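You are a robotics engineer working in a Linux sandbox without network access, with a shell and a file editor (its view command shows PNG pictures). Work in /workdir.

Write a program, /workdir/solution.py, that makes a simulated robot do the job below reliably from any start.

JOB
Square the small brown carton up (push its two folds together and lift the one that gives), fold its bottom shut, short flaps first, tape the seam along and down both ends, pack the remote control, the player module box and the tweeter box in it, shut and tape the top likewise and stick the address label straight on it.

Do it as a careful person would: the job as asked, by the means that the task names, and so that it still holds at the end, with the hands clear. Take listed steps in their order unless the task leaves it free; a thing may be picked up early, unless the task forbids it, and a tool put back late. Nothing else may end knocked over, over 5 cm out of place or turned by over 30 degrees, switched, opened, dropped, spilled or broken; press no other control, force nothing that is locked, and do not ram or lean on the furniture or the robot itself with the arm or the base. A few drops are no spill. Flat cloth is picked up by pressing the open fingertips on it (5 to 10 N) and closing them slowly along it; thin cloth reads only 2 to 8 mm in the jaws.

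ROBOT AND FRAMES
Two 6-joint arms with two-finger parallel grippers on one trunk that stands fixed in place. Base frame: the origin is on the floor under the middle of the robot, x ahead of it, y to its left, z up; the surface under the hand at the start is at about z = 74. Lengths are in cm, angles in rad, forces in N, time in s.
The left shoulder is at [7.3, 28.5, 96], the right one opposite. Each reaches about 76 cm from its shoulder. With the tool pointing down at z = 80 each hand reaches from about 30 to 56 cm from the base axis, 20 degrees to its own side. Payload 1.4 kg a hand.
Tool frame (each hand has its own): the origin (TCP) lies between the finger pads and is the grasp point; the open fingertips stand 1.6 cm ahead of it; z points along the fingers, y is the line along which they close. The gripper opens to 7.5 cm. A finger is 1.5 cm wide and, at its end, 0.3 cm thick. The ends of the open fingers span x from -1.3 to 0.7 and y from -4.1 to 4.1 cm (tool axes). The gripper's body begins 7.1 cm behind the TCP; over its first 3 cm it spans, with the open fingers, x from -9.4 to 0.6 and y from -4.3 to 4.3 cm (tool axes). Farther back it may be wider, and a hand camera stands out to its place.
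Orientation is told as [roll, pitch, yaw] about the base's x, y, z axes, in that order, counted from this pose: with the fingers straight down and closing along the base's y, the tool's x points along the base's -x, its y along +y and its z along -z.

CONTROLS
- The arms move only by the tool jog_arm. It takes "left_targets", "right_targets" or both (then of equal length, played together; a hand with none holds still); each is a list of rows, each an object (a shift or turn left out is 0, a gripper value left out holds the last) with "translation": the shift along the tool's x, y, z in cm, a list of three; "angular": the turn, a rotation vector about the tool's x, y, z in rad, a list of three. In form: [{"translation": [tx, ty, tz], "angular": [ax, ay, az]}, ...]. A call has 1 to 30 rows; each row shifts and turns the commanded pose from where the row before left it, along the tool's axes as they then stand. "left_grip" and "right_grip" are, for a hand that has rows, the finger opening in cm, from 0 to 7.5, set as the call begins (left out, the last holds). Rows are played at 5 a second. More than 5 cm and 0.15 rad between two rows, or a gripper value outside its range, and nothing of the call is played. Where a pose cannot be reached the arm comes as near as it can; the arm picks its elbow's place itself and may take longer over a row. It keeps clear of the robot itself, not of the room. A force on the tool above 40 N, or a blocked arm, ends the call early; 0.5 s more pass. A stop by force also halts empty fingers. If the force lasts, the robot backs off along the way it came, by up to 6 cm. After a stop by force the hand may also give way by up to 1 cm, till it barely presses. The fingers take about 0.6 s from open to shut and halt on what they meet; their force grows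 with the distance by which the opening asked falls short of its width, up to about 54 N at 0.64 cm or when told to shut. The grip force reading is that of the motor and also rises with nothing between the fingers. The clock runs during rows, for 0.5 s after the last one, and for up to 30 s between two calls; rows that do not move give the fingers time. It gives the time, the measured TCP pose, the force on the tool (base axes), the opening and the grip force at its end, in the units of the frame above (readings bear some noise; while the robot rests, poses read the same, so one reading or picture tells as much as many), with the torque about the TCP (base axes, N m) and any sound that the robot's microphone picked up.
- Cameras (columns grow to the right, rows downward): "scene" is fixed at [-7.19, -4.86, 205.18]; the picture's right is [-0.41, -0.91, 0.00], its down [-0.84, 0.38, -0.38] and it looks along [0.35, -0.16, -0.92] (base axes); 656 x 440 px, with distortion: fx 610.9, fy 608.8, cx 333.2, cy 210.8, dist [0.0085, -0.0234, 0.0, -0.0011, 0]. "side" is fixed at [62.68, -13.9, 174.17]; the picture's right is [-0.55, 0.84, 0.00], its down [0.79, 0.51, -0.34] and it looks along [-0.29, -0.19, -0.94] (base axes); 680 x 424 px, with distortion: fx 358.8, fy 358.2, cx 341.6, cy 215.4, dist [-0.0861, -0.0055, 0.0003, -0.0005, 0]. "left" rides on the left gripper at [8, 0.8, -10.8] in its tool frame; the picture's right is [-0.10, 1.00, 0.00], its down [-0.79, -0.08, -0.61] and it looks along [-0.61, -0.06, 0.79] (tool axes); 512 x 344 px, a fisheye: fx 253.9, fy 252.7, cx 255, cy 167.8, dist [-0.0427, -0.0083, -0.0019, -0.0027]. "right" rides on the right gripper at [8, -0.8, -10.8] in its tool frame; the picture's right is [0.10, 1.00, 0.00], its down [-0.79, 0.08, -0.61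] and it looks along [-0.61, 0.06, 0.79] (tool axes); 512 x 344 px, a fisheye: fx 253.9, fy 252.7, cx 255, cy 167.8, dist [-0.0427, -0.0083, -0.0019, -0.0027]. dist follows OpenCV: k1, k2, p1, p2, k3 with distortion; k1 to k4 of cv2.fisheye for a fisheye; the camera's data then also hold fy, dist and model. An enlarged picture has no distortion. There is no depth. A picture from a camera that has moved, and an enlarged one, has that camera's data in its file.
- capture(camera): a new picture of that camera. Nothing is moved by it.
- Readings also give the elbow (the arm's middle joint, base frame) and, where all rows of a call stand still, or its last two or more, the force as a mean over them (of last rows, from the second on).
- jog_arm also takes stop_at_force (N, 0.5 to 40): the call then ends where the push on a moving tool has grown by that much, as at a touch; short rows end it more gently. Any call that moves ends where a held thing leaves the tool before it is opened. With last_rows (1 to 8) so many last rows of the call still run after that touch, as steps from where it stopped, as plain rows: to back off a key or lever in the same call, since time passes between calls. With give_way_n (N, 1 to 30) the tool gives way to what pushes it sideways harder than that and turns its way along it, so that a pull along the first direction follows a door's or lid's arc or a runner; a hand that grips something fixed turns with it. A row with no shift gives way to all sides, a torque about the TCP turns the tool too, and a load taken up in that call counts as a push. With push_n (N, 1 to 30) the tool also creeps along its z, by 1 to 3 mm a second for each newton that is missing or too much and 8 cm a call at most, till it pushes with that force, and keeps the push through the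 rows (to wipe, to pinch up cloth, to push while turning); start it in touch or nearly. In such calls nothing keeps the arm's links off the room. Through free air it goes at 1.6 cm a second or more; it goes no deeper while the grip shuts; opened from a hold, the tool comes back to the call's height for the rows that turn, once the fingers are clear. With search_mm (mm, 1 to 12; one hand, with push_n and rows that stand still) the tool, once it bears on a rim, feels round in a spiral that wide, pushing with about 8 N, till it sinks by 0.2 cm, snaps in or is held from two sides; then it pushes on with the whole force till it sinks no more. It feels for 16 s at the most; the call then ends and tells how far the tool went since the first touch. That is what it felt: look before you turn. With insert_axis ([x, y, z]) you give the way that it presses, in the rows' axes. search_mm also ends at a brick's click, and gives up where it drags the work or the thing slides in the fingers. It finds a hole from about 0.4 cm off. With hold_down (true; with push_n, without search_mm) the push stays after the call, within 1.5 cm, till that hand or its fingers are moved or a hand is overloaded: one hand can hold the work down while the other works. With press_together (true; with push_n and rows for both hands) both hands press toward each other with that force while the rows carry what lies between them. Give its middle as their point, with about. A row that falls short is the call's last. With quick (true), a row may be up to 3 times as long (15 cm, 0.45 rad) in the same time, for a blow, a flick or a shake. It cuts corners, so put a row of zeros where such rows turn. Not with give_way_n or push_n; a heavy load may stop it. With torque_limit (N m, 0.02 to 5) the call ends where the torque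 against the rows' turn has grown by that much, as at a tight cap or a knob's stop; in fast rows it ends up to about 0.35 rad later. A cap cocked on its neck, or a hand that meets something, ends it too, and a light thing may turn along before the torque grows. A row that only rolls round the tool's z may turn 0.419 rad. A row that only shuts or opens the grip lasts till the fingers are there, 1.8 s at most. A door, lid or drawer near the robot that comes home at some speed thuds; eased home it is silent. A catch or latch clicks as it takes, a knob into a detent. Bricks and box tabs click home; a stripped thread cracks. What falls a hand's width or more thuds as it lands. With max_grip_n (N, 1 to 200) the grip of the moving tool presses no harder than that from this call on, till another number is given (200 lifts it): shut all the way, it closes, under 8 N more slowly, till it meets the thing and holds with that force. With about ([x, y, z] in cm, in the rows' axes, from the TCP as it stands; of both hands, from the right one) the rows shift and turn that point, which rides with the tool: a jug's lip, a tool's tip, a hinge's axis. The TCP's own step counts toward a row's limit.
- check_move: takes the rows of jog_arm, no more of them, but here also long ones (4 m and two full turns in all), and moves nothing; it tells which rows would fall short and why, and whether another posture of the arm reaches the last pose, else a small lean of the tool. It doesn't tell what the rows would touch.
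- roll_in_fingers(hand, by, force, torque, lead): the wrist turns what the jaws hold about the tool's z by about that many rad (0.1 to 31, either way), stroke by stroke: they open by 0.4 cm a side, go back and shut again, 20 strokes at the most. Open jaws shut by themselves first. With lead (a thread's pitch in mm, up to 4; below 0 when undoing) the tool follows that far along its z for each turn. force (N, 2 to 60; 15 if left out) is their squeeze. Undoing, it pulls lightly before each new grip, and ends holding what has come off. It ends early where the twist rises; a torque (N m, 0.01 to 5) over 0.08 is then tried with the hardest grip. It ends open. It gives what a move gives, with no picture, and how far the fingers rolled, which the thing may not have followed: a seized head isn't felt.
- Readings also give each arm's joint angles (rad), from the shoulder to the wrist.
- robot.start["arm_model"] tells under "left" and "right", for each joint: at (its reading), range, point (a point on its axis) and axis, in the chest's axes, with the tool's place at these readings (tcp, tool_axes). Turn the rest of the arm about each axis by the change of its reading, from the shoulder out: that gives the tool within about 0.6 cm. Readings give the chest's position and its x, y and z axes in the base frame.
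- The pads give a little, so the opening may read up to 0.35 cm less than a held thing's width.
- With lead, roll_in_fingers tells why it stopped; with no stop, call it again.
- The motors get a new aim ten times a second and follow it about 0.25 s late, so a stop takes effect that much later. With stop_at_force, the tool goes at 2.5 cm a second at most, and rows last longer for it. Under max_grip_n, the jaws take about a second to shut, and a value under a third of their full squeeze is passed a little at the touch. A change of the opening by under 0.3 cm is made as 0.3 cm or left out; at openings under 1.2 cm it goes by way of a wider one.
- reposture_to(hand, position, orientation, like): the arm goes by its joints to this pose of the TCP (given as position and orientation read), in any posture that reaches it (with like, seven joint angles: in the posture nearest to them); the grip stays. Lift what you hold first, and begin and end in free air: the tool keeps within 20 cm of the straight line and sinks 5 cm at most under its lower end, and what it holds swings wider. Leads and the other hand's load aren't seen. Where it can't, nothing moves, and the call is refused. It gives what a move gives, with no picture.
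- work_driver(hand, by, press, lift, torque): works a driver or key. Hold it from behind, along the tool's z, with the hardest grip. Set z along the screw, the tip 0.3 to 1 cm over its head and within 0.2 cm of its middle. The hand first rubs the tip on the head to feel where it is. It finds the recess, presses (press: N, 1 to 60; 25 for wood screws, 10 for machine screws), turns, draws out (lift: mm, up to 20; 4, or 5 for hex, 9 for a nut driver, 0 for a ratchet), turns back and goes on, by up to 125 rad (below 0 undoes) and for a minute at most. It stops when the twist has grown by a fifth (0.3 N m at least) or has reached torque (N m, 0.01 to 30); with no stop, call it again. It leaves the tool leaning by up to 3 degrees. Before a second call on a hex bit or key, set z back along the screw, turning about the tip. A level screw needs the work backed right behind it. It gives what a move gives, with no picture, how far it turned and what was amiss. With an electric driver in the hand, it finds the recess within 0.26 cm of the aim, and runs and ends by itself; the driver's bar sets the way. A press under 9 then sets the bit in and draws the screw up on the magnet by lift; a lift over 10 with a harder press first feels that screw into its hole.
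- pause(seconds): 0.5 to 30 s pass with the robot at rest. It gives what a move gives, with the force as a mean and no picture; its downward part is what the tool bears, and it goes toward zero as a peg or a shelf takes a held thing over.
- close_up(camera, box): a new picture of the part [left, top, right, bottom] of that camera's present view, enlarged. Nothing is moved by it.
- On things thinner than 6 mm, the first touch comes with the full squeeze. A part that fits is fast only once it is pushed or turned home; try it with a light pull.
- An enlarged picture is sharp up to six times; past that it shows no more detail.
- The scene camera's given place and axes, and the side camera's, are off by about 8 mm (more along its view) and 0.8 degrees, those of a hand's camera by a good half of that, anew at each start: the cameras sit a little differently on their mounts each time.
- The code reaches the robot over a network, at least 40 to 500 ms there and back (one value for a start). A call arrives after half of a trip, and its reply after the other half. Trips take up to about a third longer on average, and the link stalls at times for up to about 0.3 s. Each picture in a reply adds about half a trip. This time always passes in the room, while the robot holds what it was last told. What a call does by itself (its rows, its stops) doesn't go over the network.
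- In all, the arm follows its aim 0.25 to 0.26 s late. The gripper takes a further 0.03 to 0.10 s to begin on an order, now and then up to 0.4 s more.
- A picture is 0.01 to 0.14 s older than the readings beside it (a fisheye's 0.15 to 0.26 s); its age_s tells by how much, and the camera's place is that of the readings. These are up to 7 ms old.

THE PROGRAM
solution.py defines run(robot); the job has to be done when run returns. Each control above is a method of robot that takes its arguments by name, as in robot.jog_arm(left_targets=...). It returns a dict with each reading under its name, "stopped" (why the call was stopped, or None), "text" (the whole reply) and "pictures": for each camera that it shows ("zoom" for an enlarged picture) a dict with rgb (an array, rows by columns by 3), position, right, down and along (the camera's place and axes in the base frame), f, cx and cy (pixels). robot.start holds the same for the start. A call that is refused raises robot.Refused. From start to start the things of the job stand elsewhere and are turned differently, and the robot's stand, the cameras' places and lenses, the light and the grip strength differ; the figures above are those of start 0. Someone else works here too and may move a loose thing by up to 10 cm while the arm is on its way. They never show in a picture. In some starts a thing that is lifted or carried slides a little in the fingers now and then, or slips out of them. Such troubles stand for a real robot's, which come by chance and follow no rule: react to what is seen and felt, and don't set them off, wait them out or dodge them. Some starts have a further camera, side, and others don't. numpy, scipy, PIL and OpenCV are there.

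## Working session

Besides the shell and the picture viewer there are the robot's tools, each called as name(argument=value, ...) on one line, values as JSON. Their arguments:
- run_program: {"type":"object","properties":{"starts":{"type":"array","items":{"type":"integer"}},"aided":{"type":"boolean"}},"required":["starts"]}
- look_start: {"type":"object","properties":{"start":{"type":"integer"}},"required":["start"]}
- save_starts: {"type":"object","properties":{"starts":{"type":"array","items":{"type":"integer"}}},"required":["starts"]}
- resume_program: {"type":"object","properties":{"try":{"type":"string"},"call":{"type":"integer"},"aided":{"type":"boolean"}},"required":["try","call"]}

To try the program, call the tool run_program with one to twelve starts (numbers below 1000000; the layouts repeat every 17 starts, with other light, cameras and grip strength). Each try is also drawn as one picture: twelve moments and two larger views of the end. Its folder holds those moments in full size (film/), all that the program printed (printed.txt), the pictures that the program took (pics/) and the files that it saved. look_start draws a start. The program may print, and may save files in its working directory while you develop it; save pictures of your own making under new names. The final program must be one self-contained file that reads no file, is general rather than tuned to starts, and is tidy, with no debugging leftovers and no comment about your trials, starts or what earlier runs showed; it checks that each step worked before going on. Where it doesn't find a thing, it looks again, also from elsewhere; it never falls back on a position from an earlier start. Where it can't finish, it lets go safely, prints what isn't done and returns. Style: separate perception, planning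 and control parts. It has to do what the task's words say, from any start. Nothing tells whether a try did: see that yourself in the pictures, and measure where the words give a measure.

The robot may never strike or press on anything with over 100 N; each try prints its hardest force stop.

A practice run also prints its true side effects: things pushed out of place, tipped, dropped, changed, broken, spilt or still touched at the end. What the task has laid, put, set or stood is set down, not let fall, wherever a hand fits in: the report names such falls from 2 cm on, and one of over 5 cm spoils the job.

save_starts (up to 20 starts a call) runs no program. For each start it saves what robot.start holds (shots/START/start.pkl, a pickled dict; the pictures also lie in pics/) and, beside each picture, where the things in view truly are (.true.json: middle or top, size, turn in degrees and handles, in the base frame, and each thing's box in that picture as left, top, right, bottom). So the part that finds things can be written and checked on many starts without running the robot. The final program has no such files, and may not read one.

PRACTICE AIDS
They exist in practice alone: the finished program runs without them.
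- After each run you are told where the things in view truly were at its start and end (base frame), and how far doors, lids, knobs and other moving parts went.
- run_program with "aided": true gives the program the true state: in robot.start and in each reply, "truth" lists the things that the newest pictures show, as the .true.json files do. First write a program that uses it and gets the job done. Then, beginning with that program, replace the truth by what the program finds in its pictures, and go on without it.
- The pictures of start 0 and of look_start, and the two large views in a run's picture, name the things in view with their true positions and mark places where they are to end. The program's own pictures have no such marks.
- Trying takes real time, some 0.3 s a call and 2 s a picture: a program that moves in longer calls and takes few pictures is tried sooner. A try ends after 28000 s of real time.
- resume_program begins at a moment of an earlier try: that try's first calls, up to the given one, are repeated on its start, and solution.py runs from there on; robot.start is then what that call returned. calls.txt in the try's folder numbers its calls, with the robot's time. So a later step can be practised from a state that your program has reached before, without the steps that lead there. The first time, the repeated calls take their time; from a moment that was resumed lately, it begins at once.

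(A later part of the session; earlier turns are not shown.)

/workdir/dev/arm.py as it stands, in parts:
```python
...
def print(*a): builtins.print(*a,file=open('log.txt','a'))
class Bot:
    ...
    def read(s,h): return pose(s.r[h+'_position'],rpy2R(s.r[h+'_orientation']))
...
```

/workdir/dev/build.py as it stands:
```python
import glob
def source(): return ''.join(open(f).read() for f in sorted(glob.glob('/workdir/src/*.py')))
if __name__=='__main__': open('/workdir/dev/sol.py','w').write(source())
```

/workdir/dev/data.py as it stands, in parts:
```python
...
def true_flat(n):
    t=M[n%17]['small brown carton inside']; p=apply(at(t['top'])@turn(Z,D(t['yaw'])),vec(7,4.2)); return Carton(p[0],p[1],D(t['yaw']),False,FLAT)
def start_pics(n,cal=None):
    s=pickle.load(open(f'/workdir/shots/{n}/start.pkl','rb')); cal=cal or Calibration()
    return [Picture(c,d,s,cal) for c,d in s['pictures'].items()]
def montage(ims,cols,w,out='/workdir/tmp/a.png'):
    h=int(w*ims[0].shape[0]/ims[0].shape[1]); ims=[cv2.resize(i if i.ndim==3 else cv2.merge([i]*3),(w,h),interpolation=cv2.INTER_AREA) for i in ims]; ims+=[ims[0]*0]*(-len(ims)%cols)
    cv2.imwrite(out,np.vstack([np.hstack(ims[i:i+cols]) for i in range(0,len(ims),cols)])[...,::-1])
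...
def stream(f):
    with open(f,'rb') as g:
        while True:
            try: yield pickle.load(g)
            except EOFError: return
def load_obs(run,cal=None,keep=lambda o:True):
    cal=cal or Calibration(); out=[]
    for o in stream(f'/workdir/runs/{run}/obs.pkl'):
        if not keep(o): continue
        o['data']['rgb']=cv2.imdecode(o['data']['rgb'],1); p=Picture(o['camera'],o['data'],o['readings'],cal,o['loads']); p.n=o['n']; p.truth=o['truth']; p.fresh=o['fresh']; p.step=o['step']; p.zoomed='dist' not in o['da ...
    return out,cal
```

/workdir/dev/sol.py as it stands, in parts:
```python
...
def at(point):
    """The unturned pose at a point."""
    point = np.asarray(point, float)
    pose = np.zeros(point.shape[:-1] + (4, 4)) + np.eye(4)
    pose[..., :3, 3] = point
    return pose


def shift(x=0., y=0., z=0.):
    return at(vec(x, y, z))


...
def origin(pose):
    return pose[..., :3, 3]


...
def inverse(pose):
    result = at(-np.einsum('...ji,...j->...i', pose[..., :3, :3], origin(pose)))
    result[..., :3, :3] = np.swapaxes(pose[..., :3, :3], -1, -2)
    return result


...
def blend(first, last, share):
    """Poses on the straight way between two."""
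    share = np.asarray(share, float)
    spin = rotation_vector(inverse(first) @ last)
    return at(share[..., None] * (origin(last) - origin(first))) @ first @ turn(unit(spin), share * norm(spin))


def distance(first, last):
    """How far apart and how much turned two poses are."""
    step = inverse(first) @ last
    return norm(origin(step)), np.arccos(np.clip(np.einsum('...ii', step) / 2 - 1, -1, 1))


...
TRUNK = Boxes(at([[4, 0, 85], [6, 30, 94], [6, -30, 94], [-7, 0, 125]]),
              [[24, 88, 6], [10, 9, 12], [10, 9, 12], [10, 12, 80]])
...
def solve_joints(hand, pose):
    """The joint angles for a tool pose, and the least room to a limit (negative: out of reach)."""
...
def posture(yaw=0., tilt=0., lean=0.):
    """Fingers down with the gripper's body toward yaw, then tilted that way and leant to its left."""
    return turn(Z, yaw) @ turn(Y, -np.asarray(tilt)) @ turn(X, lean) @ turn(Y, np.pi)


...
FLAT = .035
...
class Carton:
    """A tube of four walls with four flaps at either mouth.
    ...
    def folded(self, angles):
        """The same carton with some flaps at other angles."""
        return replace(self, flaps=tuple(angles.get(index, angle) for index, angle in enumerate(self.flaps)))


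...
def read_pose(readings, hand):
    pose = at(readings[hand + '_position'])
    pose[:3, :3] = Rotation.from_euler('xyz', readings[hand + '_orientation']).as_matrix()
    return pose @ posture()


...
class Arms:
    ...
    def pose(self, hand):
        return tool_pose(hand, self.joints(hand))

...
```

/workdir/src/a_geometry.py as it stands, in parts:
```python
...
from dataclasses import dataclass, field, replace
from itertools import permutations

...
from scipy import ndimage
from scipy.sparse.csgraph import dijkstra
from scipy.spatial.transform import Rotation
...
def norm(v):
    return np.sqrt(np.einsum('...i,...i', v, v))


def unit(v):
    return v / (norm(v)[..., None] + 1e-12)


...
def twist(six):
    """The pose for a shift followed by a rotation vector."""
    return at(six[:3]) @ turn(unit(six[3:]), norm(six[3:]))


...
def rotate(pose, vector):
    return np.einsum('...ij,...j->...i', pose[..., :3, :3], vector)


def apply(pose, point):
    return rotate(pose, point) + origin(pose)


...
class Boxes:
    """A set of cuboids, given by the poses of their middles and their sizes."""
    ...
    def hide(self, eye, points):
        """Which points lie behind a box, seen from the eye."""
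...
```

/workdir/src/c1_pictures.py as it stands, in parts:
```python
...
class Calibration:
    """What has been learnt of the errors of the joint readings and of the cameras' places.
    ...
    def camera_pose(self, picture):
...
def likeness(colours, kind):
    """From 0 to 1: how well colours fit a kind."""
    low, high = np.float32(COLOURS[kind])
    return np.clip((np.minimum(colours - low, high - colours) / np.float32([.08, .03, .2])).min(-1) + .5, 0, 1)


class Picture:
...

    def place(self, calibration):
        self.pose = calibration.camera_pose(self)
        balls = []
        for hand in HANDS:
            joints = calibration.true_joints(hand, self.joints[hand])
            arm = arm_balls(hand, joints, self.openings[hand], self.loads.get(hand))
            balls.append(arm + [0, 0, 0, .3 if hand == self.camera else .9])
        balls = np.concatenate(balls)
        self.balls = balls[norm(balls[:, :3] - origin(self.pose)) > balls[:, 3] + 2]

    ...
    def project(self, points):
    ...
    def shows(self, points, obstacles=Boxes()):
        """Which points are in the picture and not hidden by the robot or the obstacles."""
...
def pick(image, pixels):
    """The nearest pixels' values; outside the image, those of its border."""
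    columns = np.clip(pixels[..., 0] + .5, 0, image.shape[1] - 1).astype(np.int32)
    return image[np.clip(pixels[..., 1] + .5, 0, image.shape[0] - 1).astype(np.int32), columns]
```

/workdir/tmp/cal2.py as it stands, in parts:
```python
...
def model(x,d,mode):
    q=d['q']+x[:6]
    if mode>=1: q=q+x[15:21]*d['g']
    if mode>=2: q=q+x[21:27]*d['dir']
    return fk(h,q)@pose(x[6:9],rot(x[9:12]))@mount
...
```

View /workdir/tmp/a.png

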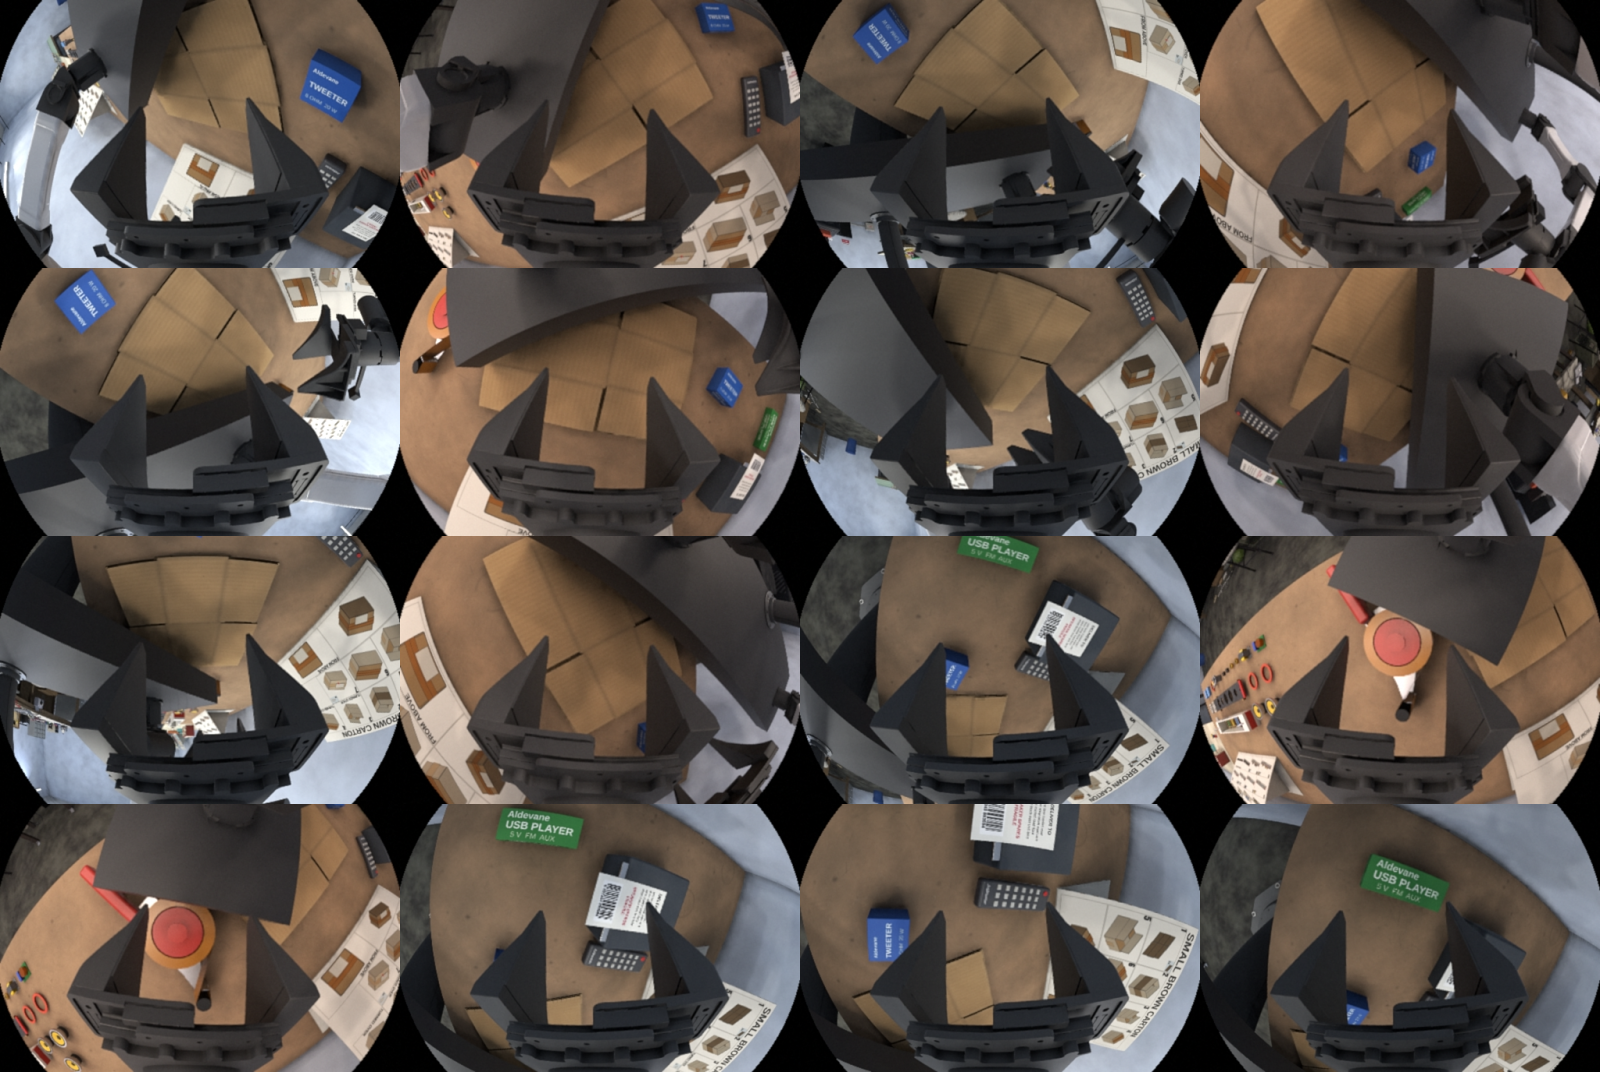

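```bash
cd /workdir; cat > tmp/h.py <<'E'
import sys; sys.path.insert(0,'/workdir/dev')
from data import *
for r in sorted(glob.glob('/workdir/runs/046*')):
    s=pickle.load(open(f"/workdir/shots/{r.split('start')[1]}/start.pkl",'rb'))
    for h in HANDS:
        est=read_pose(s,h); C=at(origin(est))@posture(); Q=[solve_joints(h,C)[0]]; R=[]
        for n,st,cmd,aims,rd,ld,hs in stream(r+'/hist.pkl'):
            if h not in hs: continue
            C=C@inverse(est)@cmd[h]; rp=read_pose(rd,h)
            fin=distance(cmd[h],aims[h].pose)[0]<.5
            est=blend(cmd[h],rp,.5) if fin else cmd[h]
            Q.append(solve_joints(h,C)[0]); R.append(solve_joints(h,rp)[0])
        Q=np.array(Q); e=np.degrees(np.array(R)-Q[1:]); sg=np.clip(np.diff(Q,axis=0)/.02,-1,1)
        o=[np.linalg.lstsq(np.c_[sg[:,j],np.ones(len(e))],e[:,j],rcond=None) for j in range(6)]
        print(r[-3:],h[0],len(e),'lag',np.array([a[0][0] for a in o]),'c',np.array([a[0][1] for a in o]),'res',np.array([np.sqrt(a[1].sum()/(len(e)-2)) for a in o]))
E
python3 tmp/h.py
```

```text
rt0 l 10 lag [-0.07 -0.32 -0.38 -0.32 -0.23 -0.17] c [-0.07 -0.27  0.49 -0.28 -0.24  0.2 ] res [0.1  0.37 0.64 0.47 0.16 0.15]
rt0 r 7 lag [-0.28 -0.07 -0.15  0.02 -0.18 -0.26] c [-0.17 -0.11  0.    0.08 -0.29 -0.61] res [0.09 0.38 0.36 0.29 0.15 0.19]
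rt2 l 10 lag [-0.21 -0.21 -0.22 -0.24 -0.18  0.14] c [-0.22 -0.28  0.11  0.1   0.16  0.2 ] res [0.21 0.38 0.49 0.57 0.12 0.16]
rt2 r 7 lag [-0.1  -0.22 -0.45 -0.4  -0.24 -0.37] c [ 0.01  0.14 -0.48  0.69  0.32 -0.4 ] res [0.1  0.26 0.4  0.46 0.23 0.08]
t23 l 10 lag [-0.14 -0.31 -0.15 -0.26 -0.27 -0.28] c [ 0.07  0.8   0.    0.02 -0.31  0.12] res [0.11 0.36 0.43 0.42 0.18 0.25]
t23 r 7 lag [-0.4   0.01 -0.19 -0.2  -0.28 -0.42] c [-0.06  0.29 -0.14 -0.13 -0.27 -0.24] res [0.23 0.24 0.28 0.33 0.34 0.34]
t33 l 10 lag [ 0.03 -0.37 -0.32 -0.33 -0.19 -0.07] c [ 0.1  -0.44  0.49 -0.55  0.43  0.16] res [0.18 0.35 0.47 0.3  0.27 0.26]
t33 r 7 lag [-0.19 -0.24 -0.22 -0.29 -0.26 -0.16] c [ 0.02  0.18  0.01  0.02 -0.25  0.02] res [0.24 0.28 0.27 0.19 0.23 0.29]
t49 l 10 lag [-0.15 -0.29 -0.25 -0.24 -0.22 -0.25] c [ 0.02 -0.36  0.52 -0.43  0.02  0.14] res [0.11 0.08 0.36 0.26 0.16 0.15]
t49 r 7 lag [-0.33 -0.14 -0.4  -0.22 -0.55 -0.01] c [-0.1   0.38 -0.33  0.9   0.32  0.1 ] res [0.2  0.28 0.16 0.18 0.44 0.35]
rt7 l 10 lag [-0.05 -0.54 -0.58 -0.17 -0.29 -0.18] c [-0.11 -0.08  0.26 -0.38 -0.14  0.11] res [0.13 0.17 0.25 0.37 0.16 0.17]
rt7 r 7 lag [-0.41 -0.48 -0.18  0.29 -0.2  -0.35] c [-0.01  0.38 -1.14  1.26  0.47 -0.15] res [0.31 0.28 0.51 0.91 0.44 0.45]
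```

```bash
cd /workdir; cat > src/c3_fit.py <<'E'


# =============================================================================
# Perception: fitting the outline of a thing to pictures
# =============================================================================

ERRORS = len(Calibration.DOUBT)
HAND_SHAKE, FIXED_SHAKE = np.array([.12] * 3 + [.004] * 3), np.array([.08] * 3 + [.0003] * 3)
EDGE_NOISE = 2.5
COLOUR_STEP = np.float32([.12, .03, .16])


@dataclass
class Model:
    """A thing's boxes as a function of some values, and its colour."""
    boxes: callable
    colour: str
    inner_edges: float = 0.


@dataclass
class Estimate:
    """The calibration's errors followed by a thing's values, with their joint certainty.

    The support is the share of the outline in view that was found in the pictures.
    """
    mean: np.ndarray
    certainty: np.ndarray
    support: float = 0.
    edges: int = 0

    @staticmethod
    def guess(calibration, values, doubt):
        return Estimate(np.r_[calibration.errors, values],
                        block_diag(calibration.certainty, np.diag(np.asarray(doubt, float) ** -2)))

    @property
    def values(self):
        return self.mean[ERRORS:]

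    @property
    def doubt(self):
        return np.sqrt(np.diag(np.linalg.inv(self.certainty)))[ERRORS:]


def leading(certainty, count):
    """The certainty of the first values alone."""
    return np.linalg.inv(np.linalg.inv(certainty)[:count, :count])


def contours(boxes, eye):
    """Points on the edges that bound the boxes as seen from the eye: their box, their place in it, the way out."""
    found = []
    for number, (size, seen_from) in enumerate(zip(boxes.sizes, apply(inverse(boxes.poses), eye))):
        for axis in np.flatnonzero(size > 1.5):
            along, one, two = np.roll(np.eye(3), -axis, 0)
            count = int(size[axis] ** .8 * 1.4)
            for faces in product((one, -one), (two, -two)):
                corner = sum(faces) * size / 2
                if ((seen_from - corner) @ faces[0] > 0) != ((seen_from - corner) @ faces[1] > 0):
                    out = (seen_from - corner) @ one * two - (seen_from - corner) @ two * one
                    found += [(number, corner + along * size[axis] * ((step + .5) / count - .5), out * (out @ sum(faces)), along)
                              for step in range(count)]
    numbers, places, outward, along = map(np.array, zip(*found))
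    return numbers, places, rotate(boxes.poses[numbers], unit(outward)), rotate(boxes.poses[numbers], along)


class Outline:
    """Points of a thing's outline in a picture, each with the likeliest edges on a line across it."""

    def __init__(self, picture, model, boxes, obstacles):
        self.picture, self.colour = picture, model.colour
        eye = origin(picture.pose)
        numbers, places, outward, along = contours(boxes, eye)
        points = apply(boxes.poses[numbers], places)
        outer = ~boxes.hide(eye, eye + 3 * (points + .04 * outward - eye)) & ~boxes.hide(eye, eye + 3 * (points + .7 * outward - eye))
        weights = np.where(outer, 1., model.inner_edges)
        used = (weights > 0) & picture.shows(points + .04 * outward + .05 * unit(eye - points), obstacles + boxes)
        self.numbers, self.places, self.outer, self.weights = numbers[used], places[used], outer[used], weights[used]
        self.pixels = picture.project(points[used])
        self.normals = unit(picture.project((points + .1 * along)[used]) - self.pixels)[:, ::-1] * [1, -1]
        self.normals *= np.sign((self.normals * (picture.project((points + .1 * outward)[used]) - self.pixels)).sum(1))[:, None]

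    def offsets(self, cameras, poses):
        """How far out, in pixels, the points come to lie for other poses of the camera or of the boxes."""
        points = apply((self.picture.pose @ inverse(cameras))[..., None, :, :], apply(poses[..., self.numbers, :, :], self.places))
        return ((self.picture.project(points) - self.pixels) * self.normals).sum(-1)

    def edges(self, reach):
        """The offsets and the strengths of the three best edges within reach of each point."""
        lines = self.pixels[:, None] + np.arange(-reach - 4, reach + 5)[:, None] * self.normals[:, None]
        aside = self.normals[:, None, ::-1] * [2, -2]
        colours = sum(cv2.remap(self.picture.colours, np.float32(lines + side * aside), None, cv2.INTER_LINEAR)
                      for side in (-1, 0, 1)) / 3
        step = norm((colours[:, 2:-4] - colours[:, 4:-2]) / COLOUR_STEP)
        before, step, after = step[:, :-2], step[:, 1:-1], step[:, 2:]
        alike = likeness((colours[:, :-2] + colours[:, 1:-1] + colours[:, 2:]) / 3, self.colour)
        strengths = (alike[:, :-6] * (1 - np.where(self.outer, .85, 0)[:, None] * alike[:, 6:]) * step ** 2 / (step ** 2 + .3)
                     * (step > np.maximum(before, after)) * pick(self.picture.valid, lines[:, 4:-4]))
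        offsets = np.arange(-reach, reach + 1) + np.clip((after - before) / (4 * step - 2 * before - 2 * after + 1e-9), -.5, .5)
        best = np.argsort(-strengths, 1)[:, :3]
        return np.take_along_axis(offsets, best, 1), np.take_along_axis(strengths, best, 1) * self.weights[:, None]


def align(slopes, offsets, strengths, centre, certainty, blur):
    """The change of the unknowns that best lays the points on their edges, its certainty, and each point's support."""
    def nearest(changes, width, some=slice(None)):
        misses = offsets[some] - (changes @ slopes[some].T)[..., None]
        supports = strengths[some] * np.exp(-np.float32(misses / width) ** 2 / 2)
        best = supports.argmax(-1)[..., None]
        return np.take_along_axis(misses, best, -1)[..., 0], np.take_along_axis(supports, best, -1)[..., 0]

    def merit(changes, width, skip=1):
        strain = ((changes - centre) @ certainty * (changes - centre)).sum(1)
        return nearest(changes, width, slice(None, None, skip))[1].sum(1) * skip - .5 * strain

    changes = np.zeros((1, len(centre)))
    if blur > 3:
        spread = np.linalg.cholesky(np.linalg.inv(certainty))
        _, effects, ways = np.linalg.svd(slopes @ spread, full_matrices=False)
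        ways = ways[effects > effects[0] / 7] @ spread.T
        trials = centre + 1.2 * np.random.default_rng(0).normal(size=(1500, len(ways))) @ ways
        changes = np.vstack([changes, trials[np.argsort(-merit(trials, blur, len(slopes) // 200 + 1))[:10]]])
    for width in np.geomspace(blur, 1.5, 7):
        misses, supports = nearest(changes, width)
        weighted = np.swapaxes(slopes * supports[..., None], 1, 2) / EDGE_NOISE ** 2
        gained = certainty + weighted @ slopes
        pull = weighted @ misses[..., None] + ((centre - changes) @ certainty)[..., None]
        changes = changes + np.linalg.solve(gained, pull)[..., 0]
    best = np.argmax(merit(changes, 2.))
    return changes[best], gained[best], nearest(changes[best], 2.)[1]


def fit(model, pictures, prior, obstacles=Boxes(), start=None):
    """Improve an estimate by pictures. Without a start that is close already, search as far as its doubt goes."""
    known = len(prior.mean)
    shakes = np.concatenate([HAND_SHAKE if picture.camera in HANDS else FIXED_SHAKE for picture in pictures])
    centre, certainty = np.r_[prior.mean, 0 * shakes], block_diag(prior.certainty, np.diag(shakes ** -2))
    unknowns = np.r_[prior.mean if start is None else start, 0 * shakes]
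    for sweep in range(3):
        values, nudge = unknowns[ERRORS:known], 1e-4
        boxes = model.boxes(*values)
        nudged = np.array([model.boxes(*other).poses for other in values + nudge * np.eye(len(values))])
        found, blur = [], 2.5
        for number, picture in enumerate(pictures):
            shake = known + 6 * number + np.arange(6)
            picture.place(Calibration(unknowns[:ERRORS]), unknowns[shake])
            outline = Outline(picture, model, boxes, obstacles)
            if len(outline.pixels) < 5:
                continue
            columns = np.r_[Calibration.PART[picture.camera], shake]
            cameras = np.array([Calibration(other[:ERRORS]).camera_pose(picture) @ twist(other[shake])
                                for other in unknowns + nudge * np.eye(len(unknowns))[columns]])
            slopes = np.zeros((len(outline.pixels), len(unknowns)))
            slopes[:, columns] = outline.offsets(cameras, boxes.poses).T / nudge
            slopes[:, ERRORS:known] = outline.offsets(picture.pose, nudged).T / nudge
            reach = 7
            if sweep == 0 and start is None:
                doubt = np.sqrt((slopes @ np.linalg.inv(certainty) * slopes).sum(1).mean())
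                reach, blur = int(np.clip(3.5 * doubt, 7, 70)), max(blur, min(doubt / 3, 6))
            found.append((slopes, *outline.edges(reach), outline.outer))
        if not found:
            return replace(prior, support=0., edges=0)
        slopes, offsets, strengths, outer = map(np.concatenate, zip(*found))
        change, gained, supports = align(slopes, offsets, strengths, centre - unknowns, certainty, blur)
        unknowns = unknowns + change
    return Estimate(unknowns[:known], leading(gained, known), supports[outer].sum() / (outer.sum() + 3), outer.sum())


def carton_model(carton, *free):
    """The carton with its place, its yaw and some more values free: its shear, or flaps by their numbers."""
    def varied(x, y, yaw, *more):
        changed = dict(zip(free, more))
        return replace(carton, x=x, y=y, yaw=yaw, shear=changed.pop('shear', carton.shear)).folded(changed)
    return varied
E
python3 - <<'E'
p='/workdir/src/c1_pictures.py'; s=open(p).read()
s=s.replace("""    def place(self, calibration):
        self.pose = calibration.camera_pose(self)
""","""    def place(self, calibration, shake=np.zeros(6)):
        self.pose = calibration.camera_pose(self) @ twist(shake)
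""");open(p,'w').write(s)
p='/workdir/src/a_geometry.py'; s=open(p).read()
s=s.replace("import permutations","import permutations, product").replace("from scipy.sparse","from scipy.linalg import block_diag\nfrom scipy.sparse");open(p,'w').write(s)
E
python3 dev/build.py; cat >> dev/data.py <<'E'
def draw(p,model,values,obst=Boxes(),k=2,crop=True):
    o=Outline(p,model,model.boxes(*values),obst); im=cv2.resize(p.rgb,None,fx=k,fy=k,interpolation=cv2.INTER_CUBIC)
    if len(o.pixels)<5: return im
    off,st=o.edges(7)
    for q,n,f,s,ou,w in zip(o.pixels,o.normals,off,st,o.outer,o.weights):
        sup=(s/w*np.exp(-f**2/8)).max(); cv2.circle(im,tuple(np.int32(((q+.5)*k-.5)*4)),5,(0,255,0 if ou else 255) if sup>.4 else (255,0,0 if ou else 255),-1,cv2.LINE_AA,2)
    if crop:
        lo,hi=o.pixels.min(0)*k,o.pixels.max(0)*k; c=(lo+hi)/2; r=max((hi-lo)[0]/2/1.3,(hi-lo)[1]/2)+15
        im=cv2.getRectSubPix(im,(int(2.6*r),int(2*r)),tuple(map(float,c)))
    return im
FLATM=Model(lambda x,y,yaw:Carton(x,y,yaw,shear=FLAT).boxes(),'card')
E
cat > tmp/c3.py <<'E'
import sys; sys.path.insert(0,'/workdir/dev')
from data import *
ims=[]
for n in map(int,sys.argv[1:]):
    ps,cal=load_obs(f'046_start{n}'); T=true_flat(n); tv=np.array([T.x,T.y,T.yaw]); t0=time.time()
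    use=[p for p in ps if p.zoomed][-2:]+[p for p in ps if p.camera in HANDS][2:12]
    prior=e=Estimate.guess(cal,tv+[1.5,-1,.08],[2,2,.1]); S=[]
    for p in use:
        f=fit(FLATM,[p],e); S.append(f'{f.support:.2f}/{f.edges}')
        if f.support>.4: e=f
    t1=time.time(); e=fit(FLATM,use,prior,start=e.mean)
    print(n,*S,'all',round(e.support,2),'err',(e.values-tv)*[1,1,57],e.doubt*[1,1,57],round(t1-t0,1),round(time.time()-t1,1))
    sd=np.sqrt(np.diag(np.linalg.inv(e.certainty))); k=np.array([57]*8+[1]*3+[57]*3)
    for h in HANDS: print('  ',e.mean[cal.PART[h]]*k)
    pickle.dump(e,open(f'/workdir/tmp/cal{n}.pkl','wb'))
    if not ims: ims=[draw(p,FLATM,e.values) for p in use]; print('sd',sd[:14]*k)
montage(ims,4,450)
E
python3 tmp/c3.py 0 7 2 49 23 33
```

```text
0 0.77/70 0.71/96 0.55/61 0.60/52 0.69/68 0.57/74 0.62/75 0.54/52 0.72/82 0.62/70 0.53/64 0.57/47 all 0.67 err [0.35 0.12 0.2 ] [0.2  0.19 0.41] 0.4 0.3
   [-0.63  0.26  0.12 -2.67 -1.49  2.96 -0.02 -0.04 -0.54 -0.36  0.19 -0.28 -0.33  0.14]
   [ 0.08 -0.07 -0.23  0.08  1.69  1.61 -0.14  0.05  0.09 -0.45 -0.1   0.18  0.1   0.15]
sd [0.26 0.29 0.37 0.47 0.33 0.61 0.28 0.44 0.16 0.15 0.21 0.24 0.26 0.39]
7 0.62/42 0.73/73 0.57/58 0.64/50 0.62/69 0.00/48 0.68/60 0.58/40 0.66/55 0.56/41 0.61/72 0.65/45 all 0.73 err [-2.36  0.11 -0.01] [0.29 0.25 0.59] 0.3 0.3
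   [-0.72  0.45  0.35  2.33  0.13  2.49  0.17  0.   -0.53  0.15  0.1  -0.05 -0.22 -0.01]
   [-0.13  0.15  0.15  7.78 -1.94 -1.79 -0.48  0.18 -0.45 -0.06  0.09 -0.12  0.01 -0.01]
2 0.78/60 0.70/68 0.68/79 0.68/65 0.80/89 0.65/65 0.68/74 0.62/77 0.64/73 0.69/59 0.67/56 0.67/83 all 0.72 err [0.2  0.48 0.33] [0.18 0.18 0.4 ] 0.4 0.3
   [ 0.68  0.48  0.29  0.48 -1.8   2.46 -0.15  0.08 -0.7  -0.14  0.28 -0.08 -0.16  0.07]
   [-0.07  0.08  0.37 -1.46 -1.49  0.95  0.05  0.06 -0.26  0.2   0.27  0.31 -0.19 -0.04]
49 0.55/11 0.78/55 0.63/59 0.64/38 0.68/71 0.57/48 0.69/51 0.68/40 0.61/78 0.61/53 0.61/64 0.60/51 all 0.67 err [ 1.35 -0.18  1.22] [0.25 0.23 0.55] 0.3 0.3
   [ 1.18  0.44  0.13 -0.51  0.17  2.07  0.05  0.01 -0.04  0.18  0.09  0.13 -0.29 -0.02]
   [-0.07 -0.24 -0.08 -3.95 -0.13 -0.99  0.09 -0.    0.33  0.41 -0.2  -0.1  -0.03 -0.13]
23 0.78/101 0.79/92 0.65/77 0.64/69 0.76/54 0.70/79 0.66/82 0.73/65 0.78/57 0.71/78 0.78/74 0.75/74 all 0.76 err [-0.58 -0.35 -0.94] [0.24 0.21 0.37] 0.4 0.3
   [-0.13  0.29  0.15  0.06  0.79 -0.62  0.18  0.02 -0.13 -0.14 -0.03 -0.09 -0.21  0.03]
   [ 0.06  0.19  0.14  1.33  1.02 -0.32  0.04 -0.04 -0.42 -0.01  0.22 -0.25 -0.24 -0.  ]
33 0.74/85 0.62/21 0.67/67 0.72/65 0.64/83 0.68/68 0.67/83 0.71/42 0.75/83 0.70/68 0.72/64 0.71/72 all 0.72 err [-0.76 -0.28  1.53] [0.19 0.21 0.41] 0.3 0.3
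   [ 1.36  0.17  0.16  3.77  1.98 -2.3   0.07  0.02  0.3   0.43 -0.37 -0.06 -0.28 -0.15]
   [-0.34  0.05  0.11  1.43  0.75 -0.32 -0.05  0.03  0.27 -0.11 -0.2  -0.16 -0.26  0.03]
```

View /workdir/tmp/a.png

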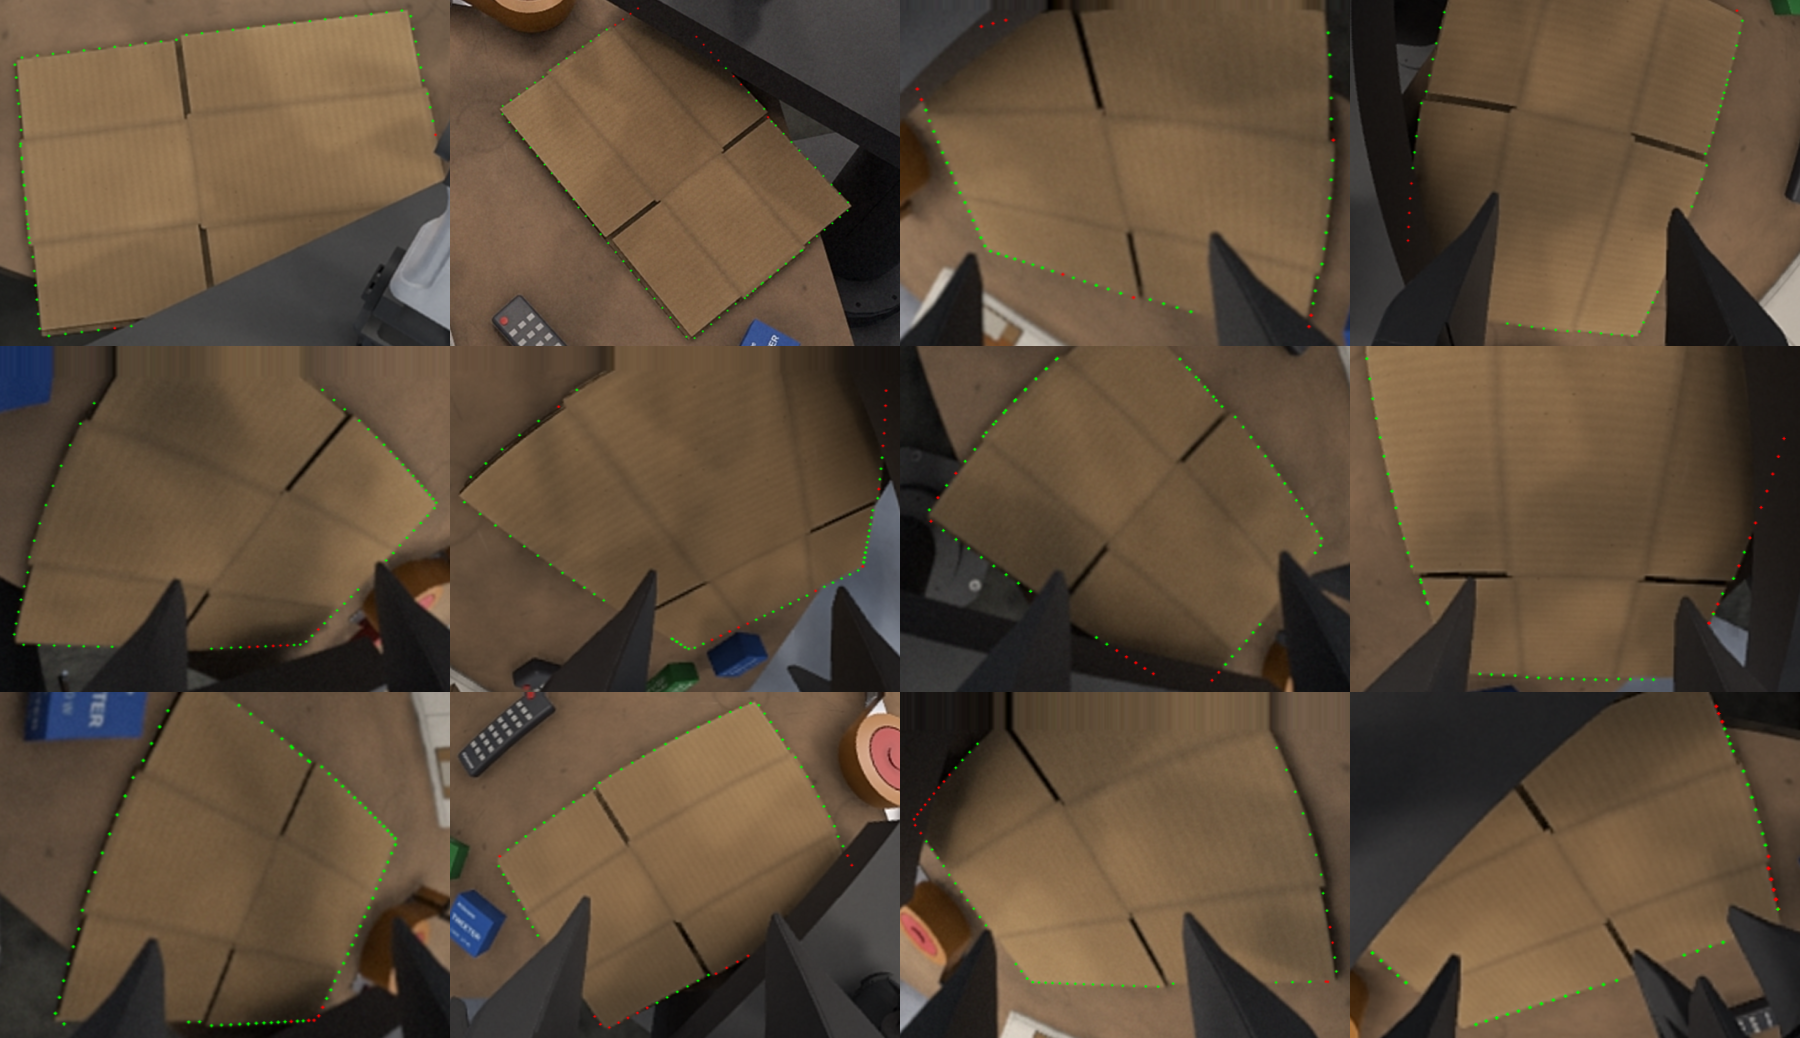

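```bash
cd /workdir; cat >> dev/data.py <<'E'
def true_cal(ps,n,cal):
    T=true_flat(n); tv=np.array([T.x,T.y,T.yaw]); use=[p for p in ps if p.zoomed][-2:]+[p for p in ps if p.camera in HANDS][2:12]
    prior=e=Estimate.guess(Calibration(),tv,[.05,.05,.005])
    for p in use:
        f=fit(FLATM,[p],e)
        if f.support>.4: e=f
    e=fit(FLATM,use,prior,start=e.mean); cal.errors=e.mean[:ERRORS]; cal.certainty=leading(e.certainty,ERRORS)
    for p in ps:
        if p not in use: p.place(cal)
    return e,use
def wire(im,p,boxes,k=1,col=(0,255,0)):
    for P,s in zip(boxes.poses,boxes.sizes):
        for a in range(3):
            for u,v in product((-.5,.5),repeat=2):
                q=np.zeros((30,3)); q[:,a]=np.linspace(-.5,.5,30); q[:,(a+1)%3]=u; q[:,(a+2)%3]=v; w=apply(P,q*s); w=w[unit(w-origin(p.pose))@p.pose[:3,2]>.35]
                if len(w)>1: cv2.polylines(im,[np.int32(p.project(w)*k)],False,col,1,cv2.LINE_AA)
    return im
E
cat > tmp/c4.py <<'E'
import sys; sys.path.insert(0,'/workdir/dev')
from data import *
import sol
ims=[]
PL=lambda xf,xb,y,zt,zb:Boxes(shift((xf+xb)/2,0,(zt+zb)/2),[xf-xb,2*y,zt-zb])
for n in (7,49,33):
    ps,cal=load_obs(f'046_start{n}'); e,use=true_cal(ps,n,cal)
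    hs=[p for p in ps if p.camera in HANDS]
    for p in ([hs[i] for i in(3,4,7,8,10,13,14)]+[ps[0],ps[3]] if n==7 else [hs[14],ps[3]] if n==49 else [ps[3]]): ims.append(wire(p.rgb.copy(),p,PL(*map(float,sys.argv[1:]))))
montage(ims,4,450)
E
python3 tmp/c4.py 17 -8 42 88 82
```

```text
(no output)
```

View /workdir/tmp/a.png

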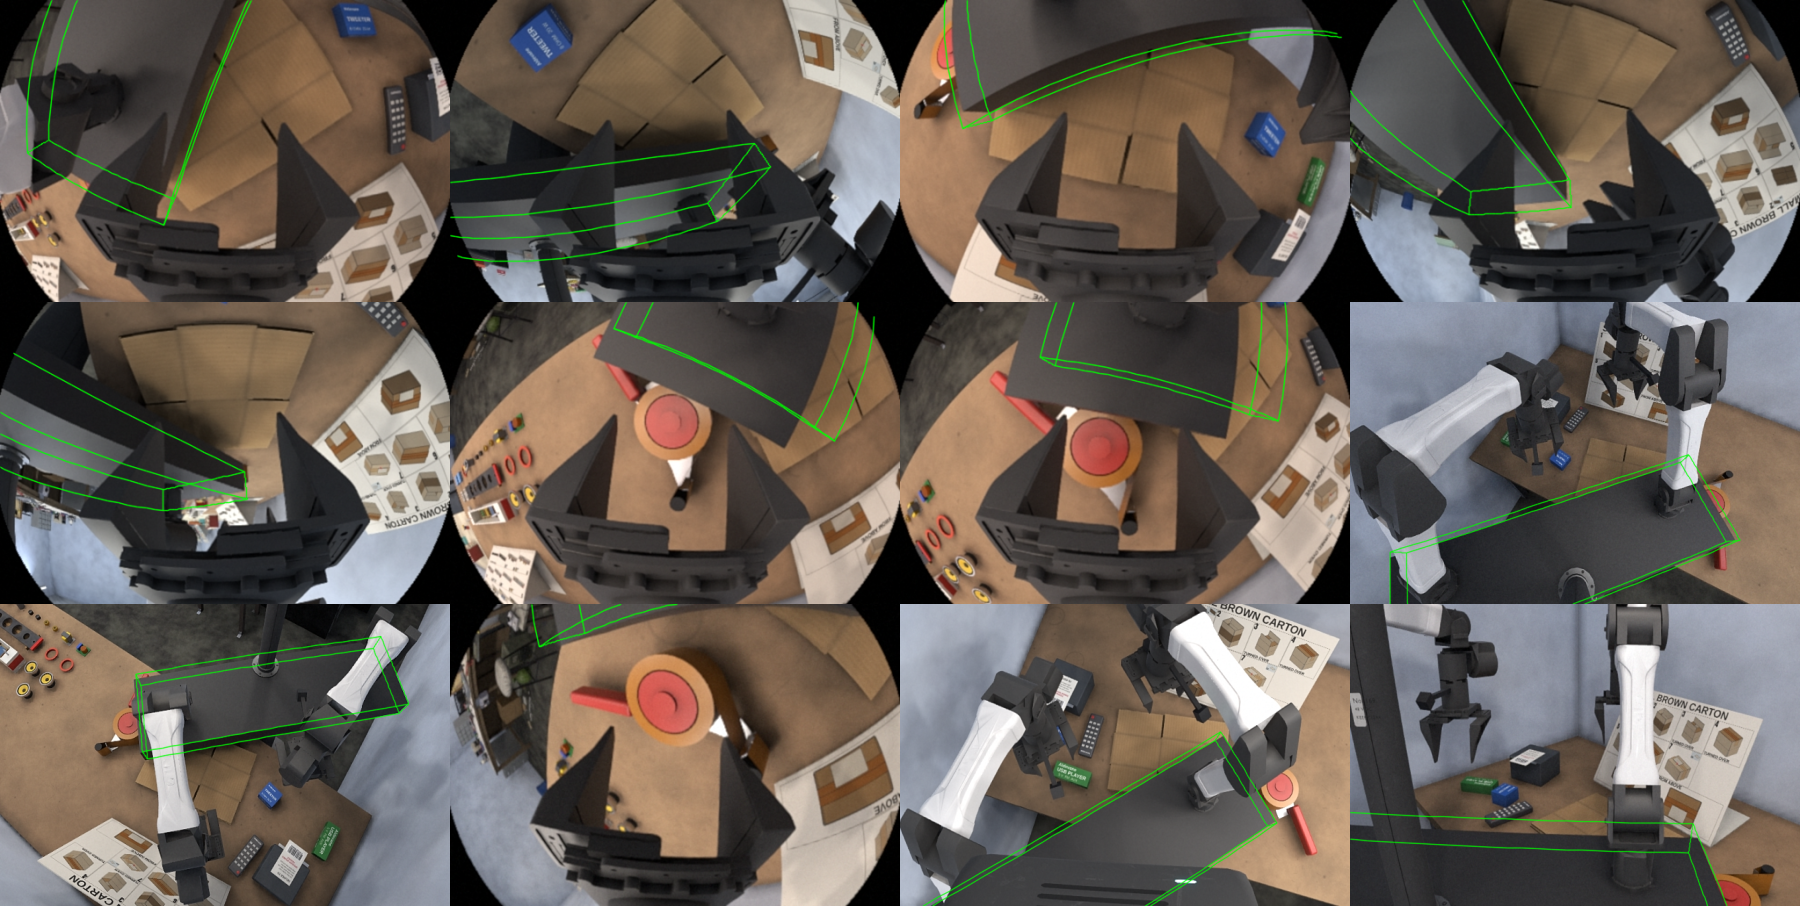

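```bash
cd /workdir; cat > tmp/c5.py <<'E'
import sys; sys.path.insert(0,'/workdir/dev')
from data import *
import sol
sol.TRUNK=Boxes(sol.TRUNK.poses[1:],sol.TRUNK.sizes[1:])
PL=Model(lambda xf,xb,y,zt,zb:Boxes(at([[xf-5,0,zt-.5],[xb+5,0,zt-.5],[3,-y+5,zt-.5],[xf-5,0,zb+.5],[xb+5,0,zb+.5],[3,-y+5,zb+.5]]),[[10,78,1],[10,78,1],[19,10,1]]*2),'dark')
v=np.array([15,-8,42,88,85.]); I=np.diag(np.array([2,2,2,2,2.])**-2)
for rep in range(2):
  I=np.diag(np.array([2,2,2,2,2.])**-2)
  for n in range(0,51):
    cal=Calibration(); ps=[p for p in start_pics(n,cal) if p.camera not in HANDS]
    T=true_flat(n); e=fit(FLATM,ps,Estimate.guess(cal,[T.x,T.y,T.yaw],[.05,.05,.005]),PL.boxes(*v))
    if e.support<.55: continue
    f=fit(PL,ps,Estimate(np.r_[e.mean[:ERRORS],v],block_diag(leading(e.certainty,ERRORS),I)))
    if f.support>.2: v=f.values; I=np.linalg.inv(np.linalg.inv(f.certainty)[ERRORS:,ERRORS:]+np.eye(5)*.003)
    if n%12==0: print(n,v,f.doubt,round(f.support,2))
print(v)
E
python3 tmp/c5.py
```

```text
0 [16.5  -6.94 42.73 87.06 85.5 ] [0.22 0.24 0.44 0.66 0.59] 0.3
12 [16.27 -7.23 43.13 86.66 85.26] [0.1  0.14 0.13 0.21 0.23] 0.11
24 [16.25 -7.63 43.07 86.17 85.16] [0.09 0.12 0.12 0.15 0.15] 0.25
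36 [16.22 -7.78 43.19 86.14 85.13] [0.09 0.11 0.12 0.14 0.14] 0.29
48 [16.19 -7.86 43.13 85.89 84.89] [0.09 0.12 0.11 0.14 0.14] 0.2
0 [16.62 -6.97 42.9  86.62 85.62] [0.15 0.23 0.37 0.47 0.47] 0.3
12 [16.31 -7.6  43.11 86.35 85.35] [0.09 0.12 0.12 0.17 0.17] 0.11
24 [16.22 -7.71 43.07 86.11 85.11] [0.09 0.12 0.12 0.15 0.15] 0.25
36 [16.21 -7.8  43.21 86.09 85.09] [0.09 0.11 0.12 0.14 0.14] 0.29
48 [16.19 -7.86 43.14 85.88 84.88] [0.09 0.12 0.11 0.14 0.14] 0.2
[16.21 -7.8  43.11 85.89 84.89]
```

```bash
cd /workdir; cat > tmp/c4.py <<'E'
import sys; sys.path.insert(0,'/workdir/dev')
from data import *
import sol
ims=[]
PL=lambda xf,xb,y,zt,zb:Boxes(shift((xf+xb)/2,0,(zt+zb)/2),[xf-xb,2*y,zt-zb])
for n,ii in ((7,(4,10,7)),(33,(14,)),(0,(6,14))):
    ps,cal=load_obs(f'046_start{n}'); e,use=true_cal(ps,n,cal); print(e.mean[14:20]*57)
    hs=[p for p in ps if p.camera in HANDS]
    for p in [hs[i] for i in ii]: ims.append(wire(np.uint8(255*(p.rgb/255)**.6),p,PL(*map(float,sys.argv[1:])))); print(origin(p.pose))
montage(ims,3,560)
E
python3 tmp/c4.py 16 -8 43 86 83
```

```text
[ 0.04 -0.06 -0.17  5.13 -2.33 -2.22]
[ 42.2   -9.91 100.17]
[36.5  -0.5  95.67]
[ 19.38 -30.36 104.31]
[-0.16 -0.18 -0.33  1.53  0.44  0.93]
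[  2.65 -46.55 101.69]
[ 0.    0.06 -0.02  0.11  1.69  1.78]
[ 27.42  -8.92 106.89]
[ 19.83 -46.55 104.49]
```

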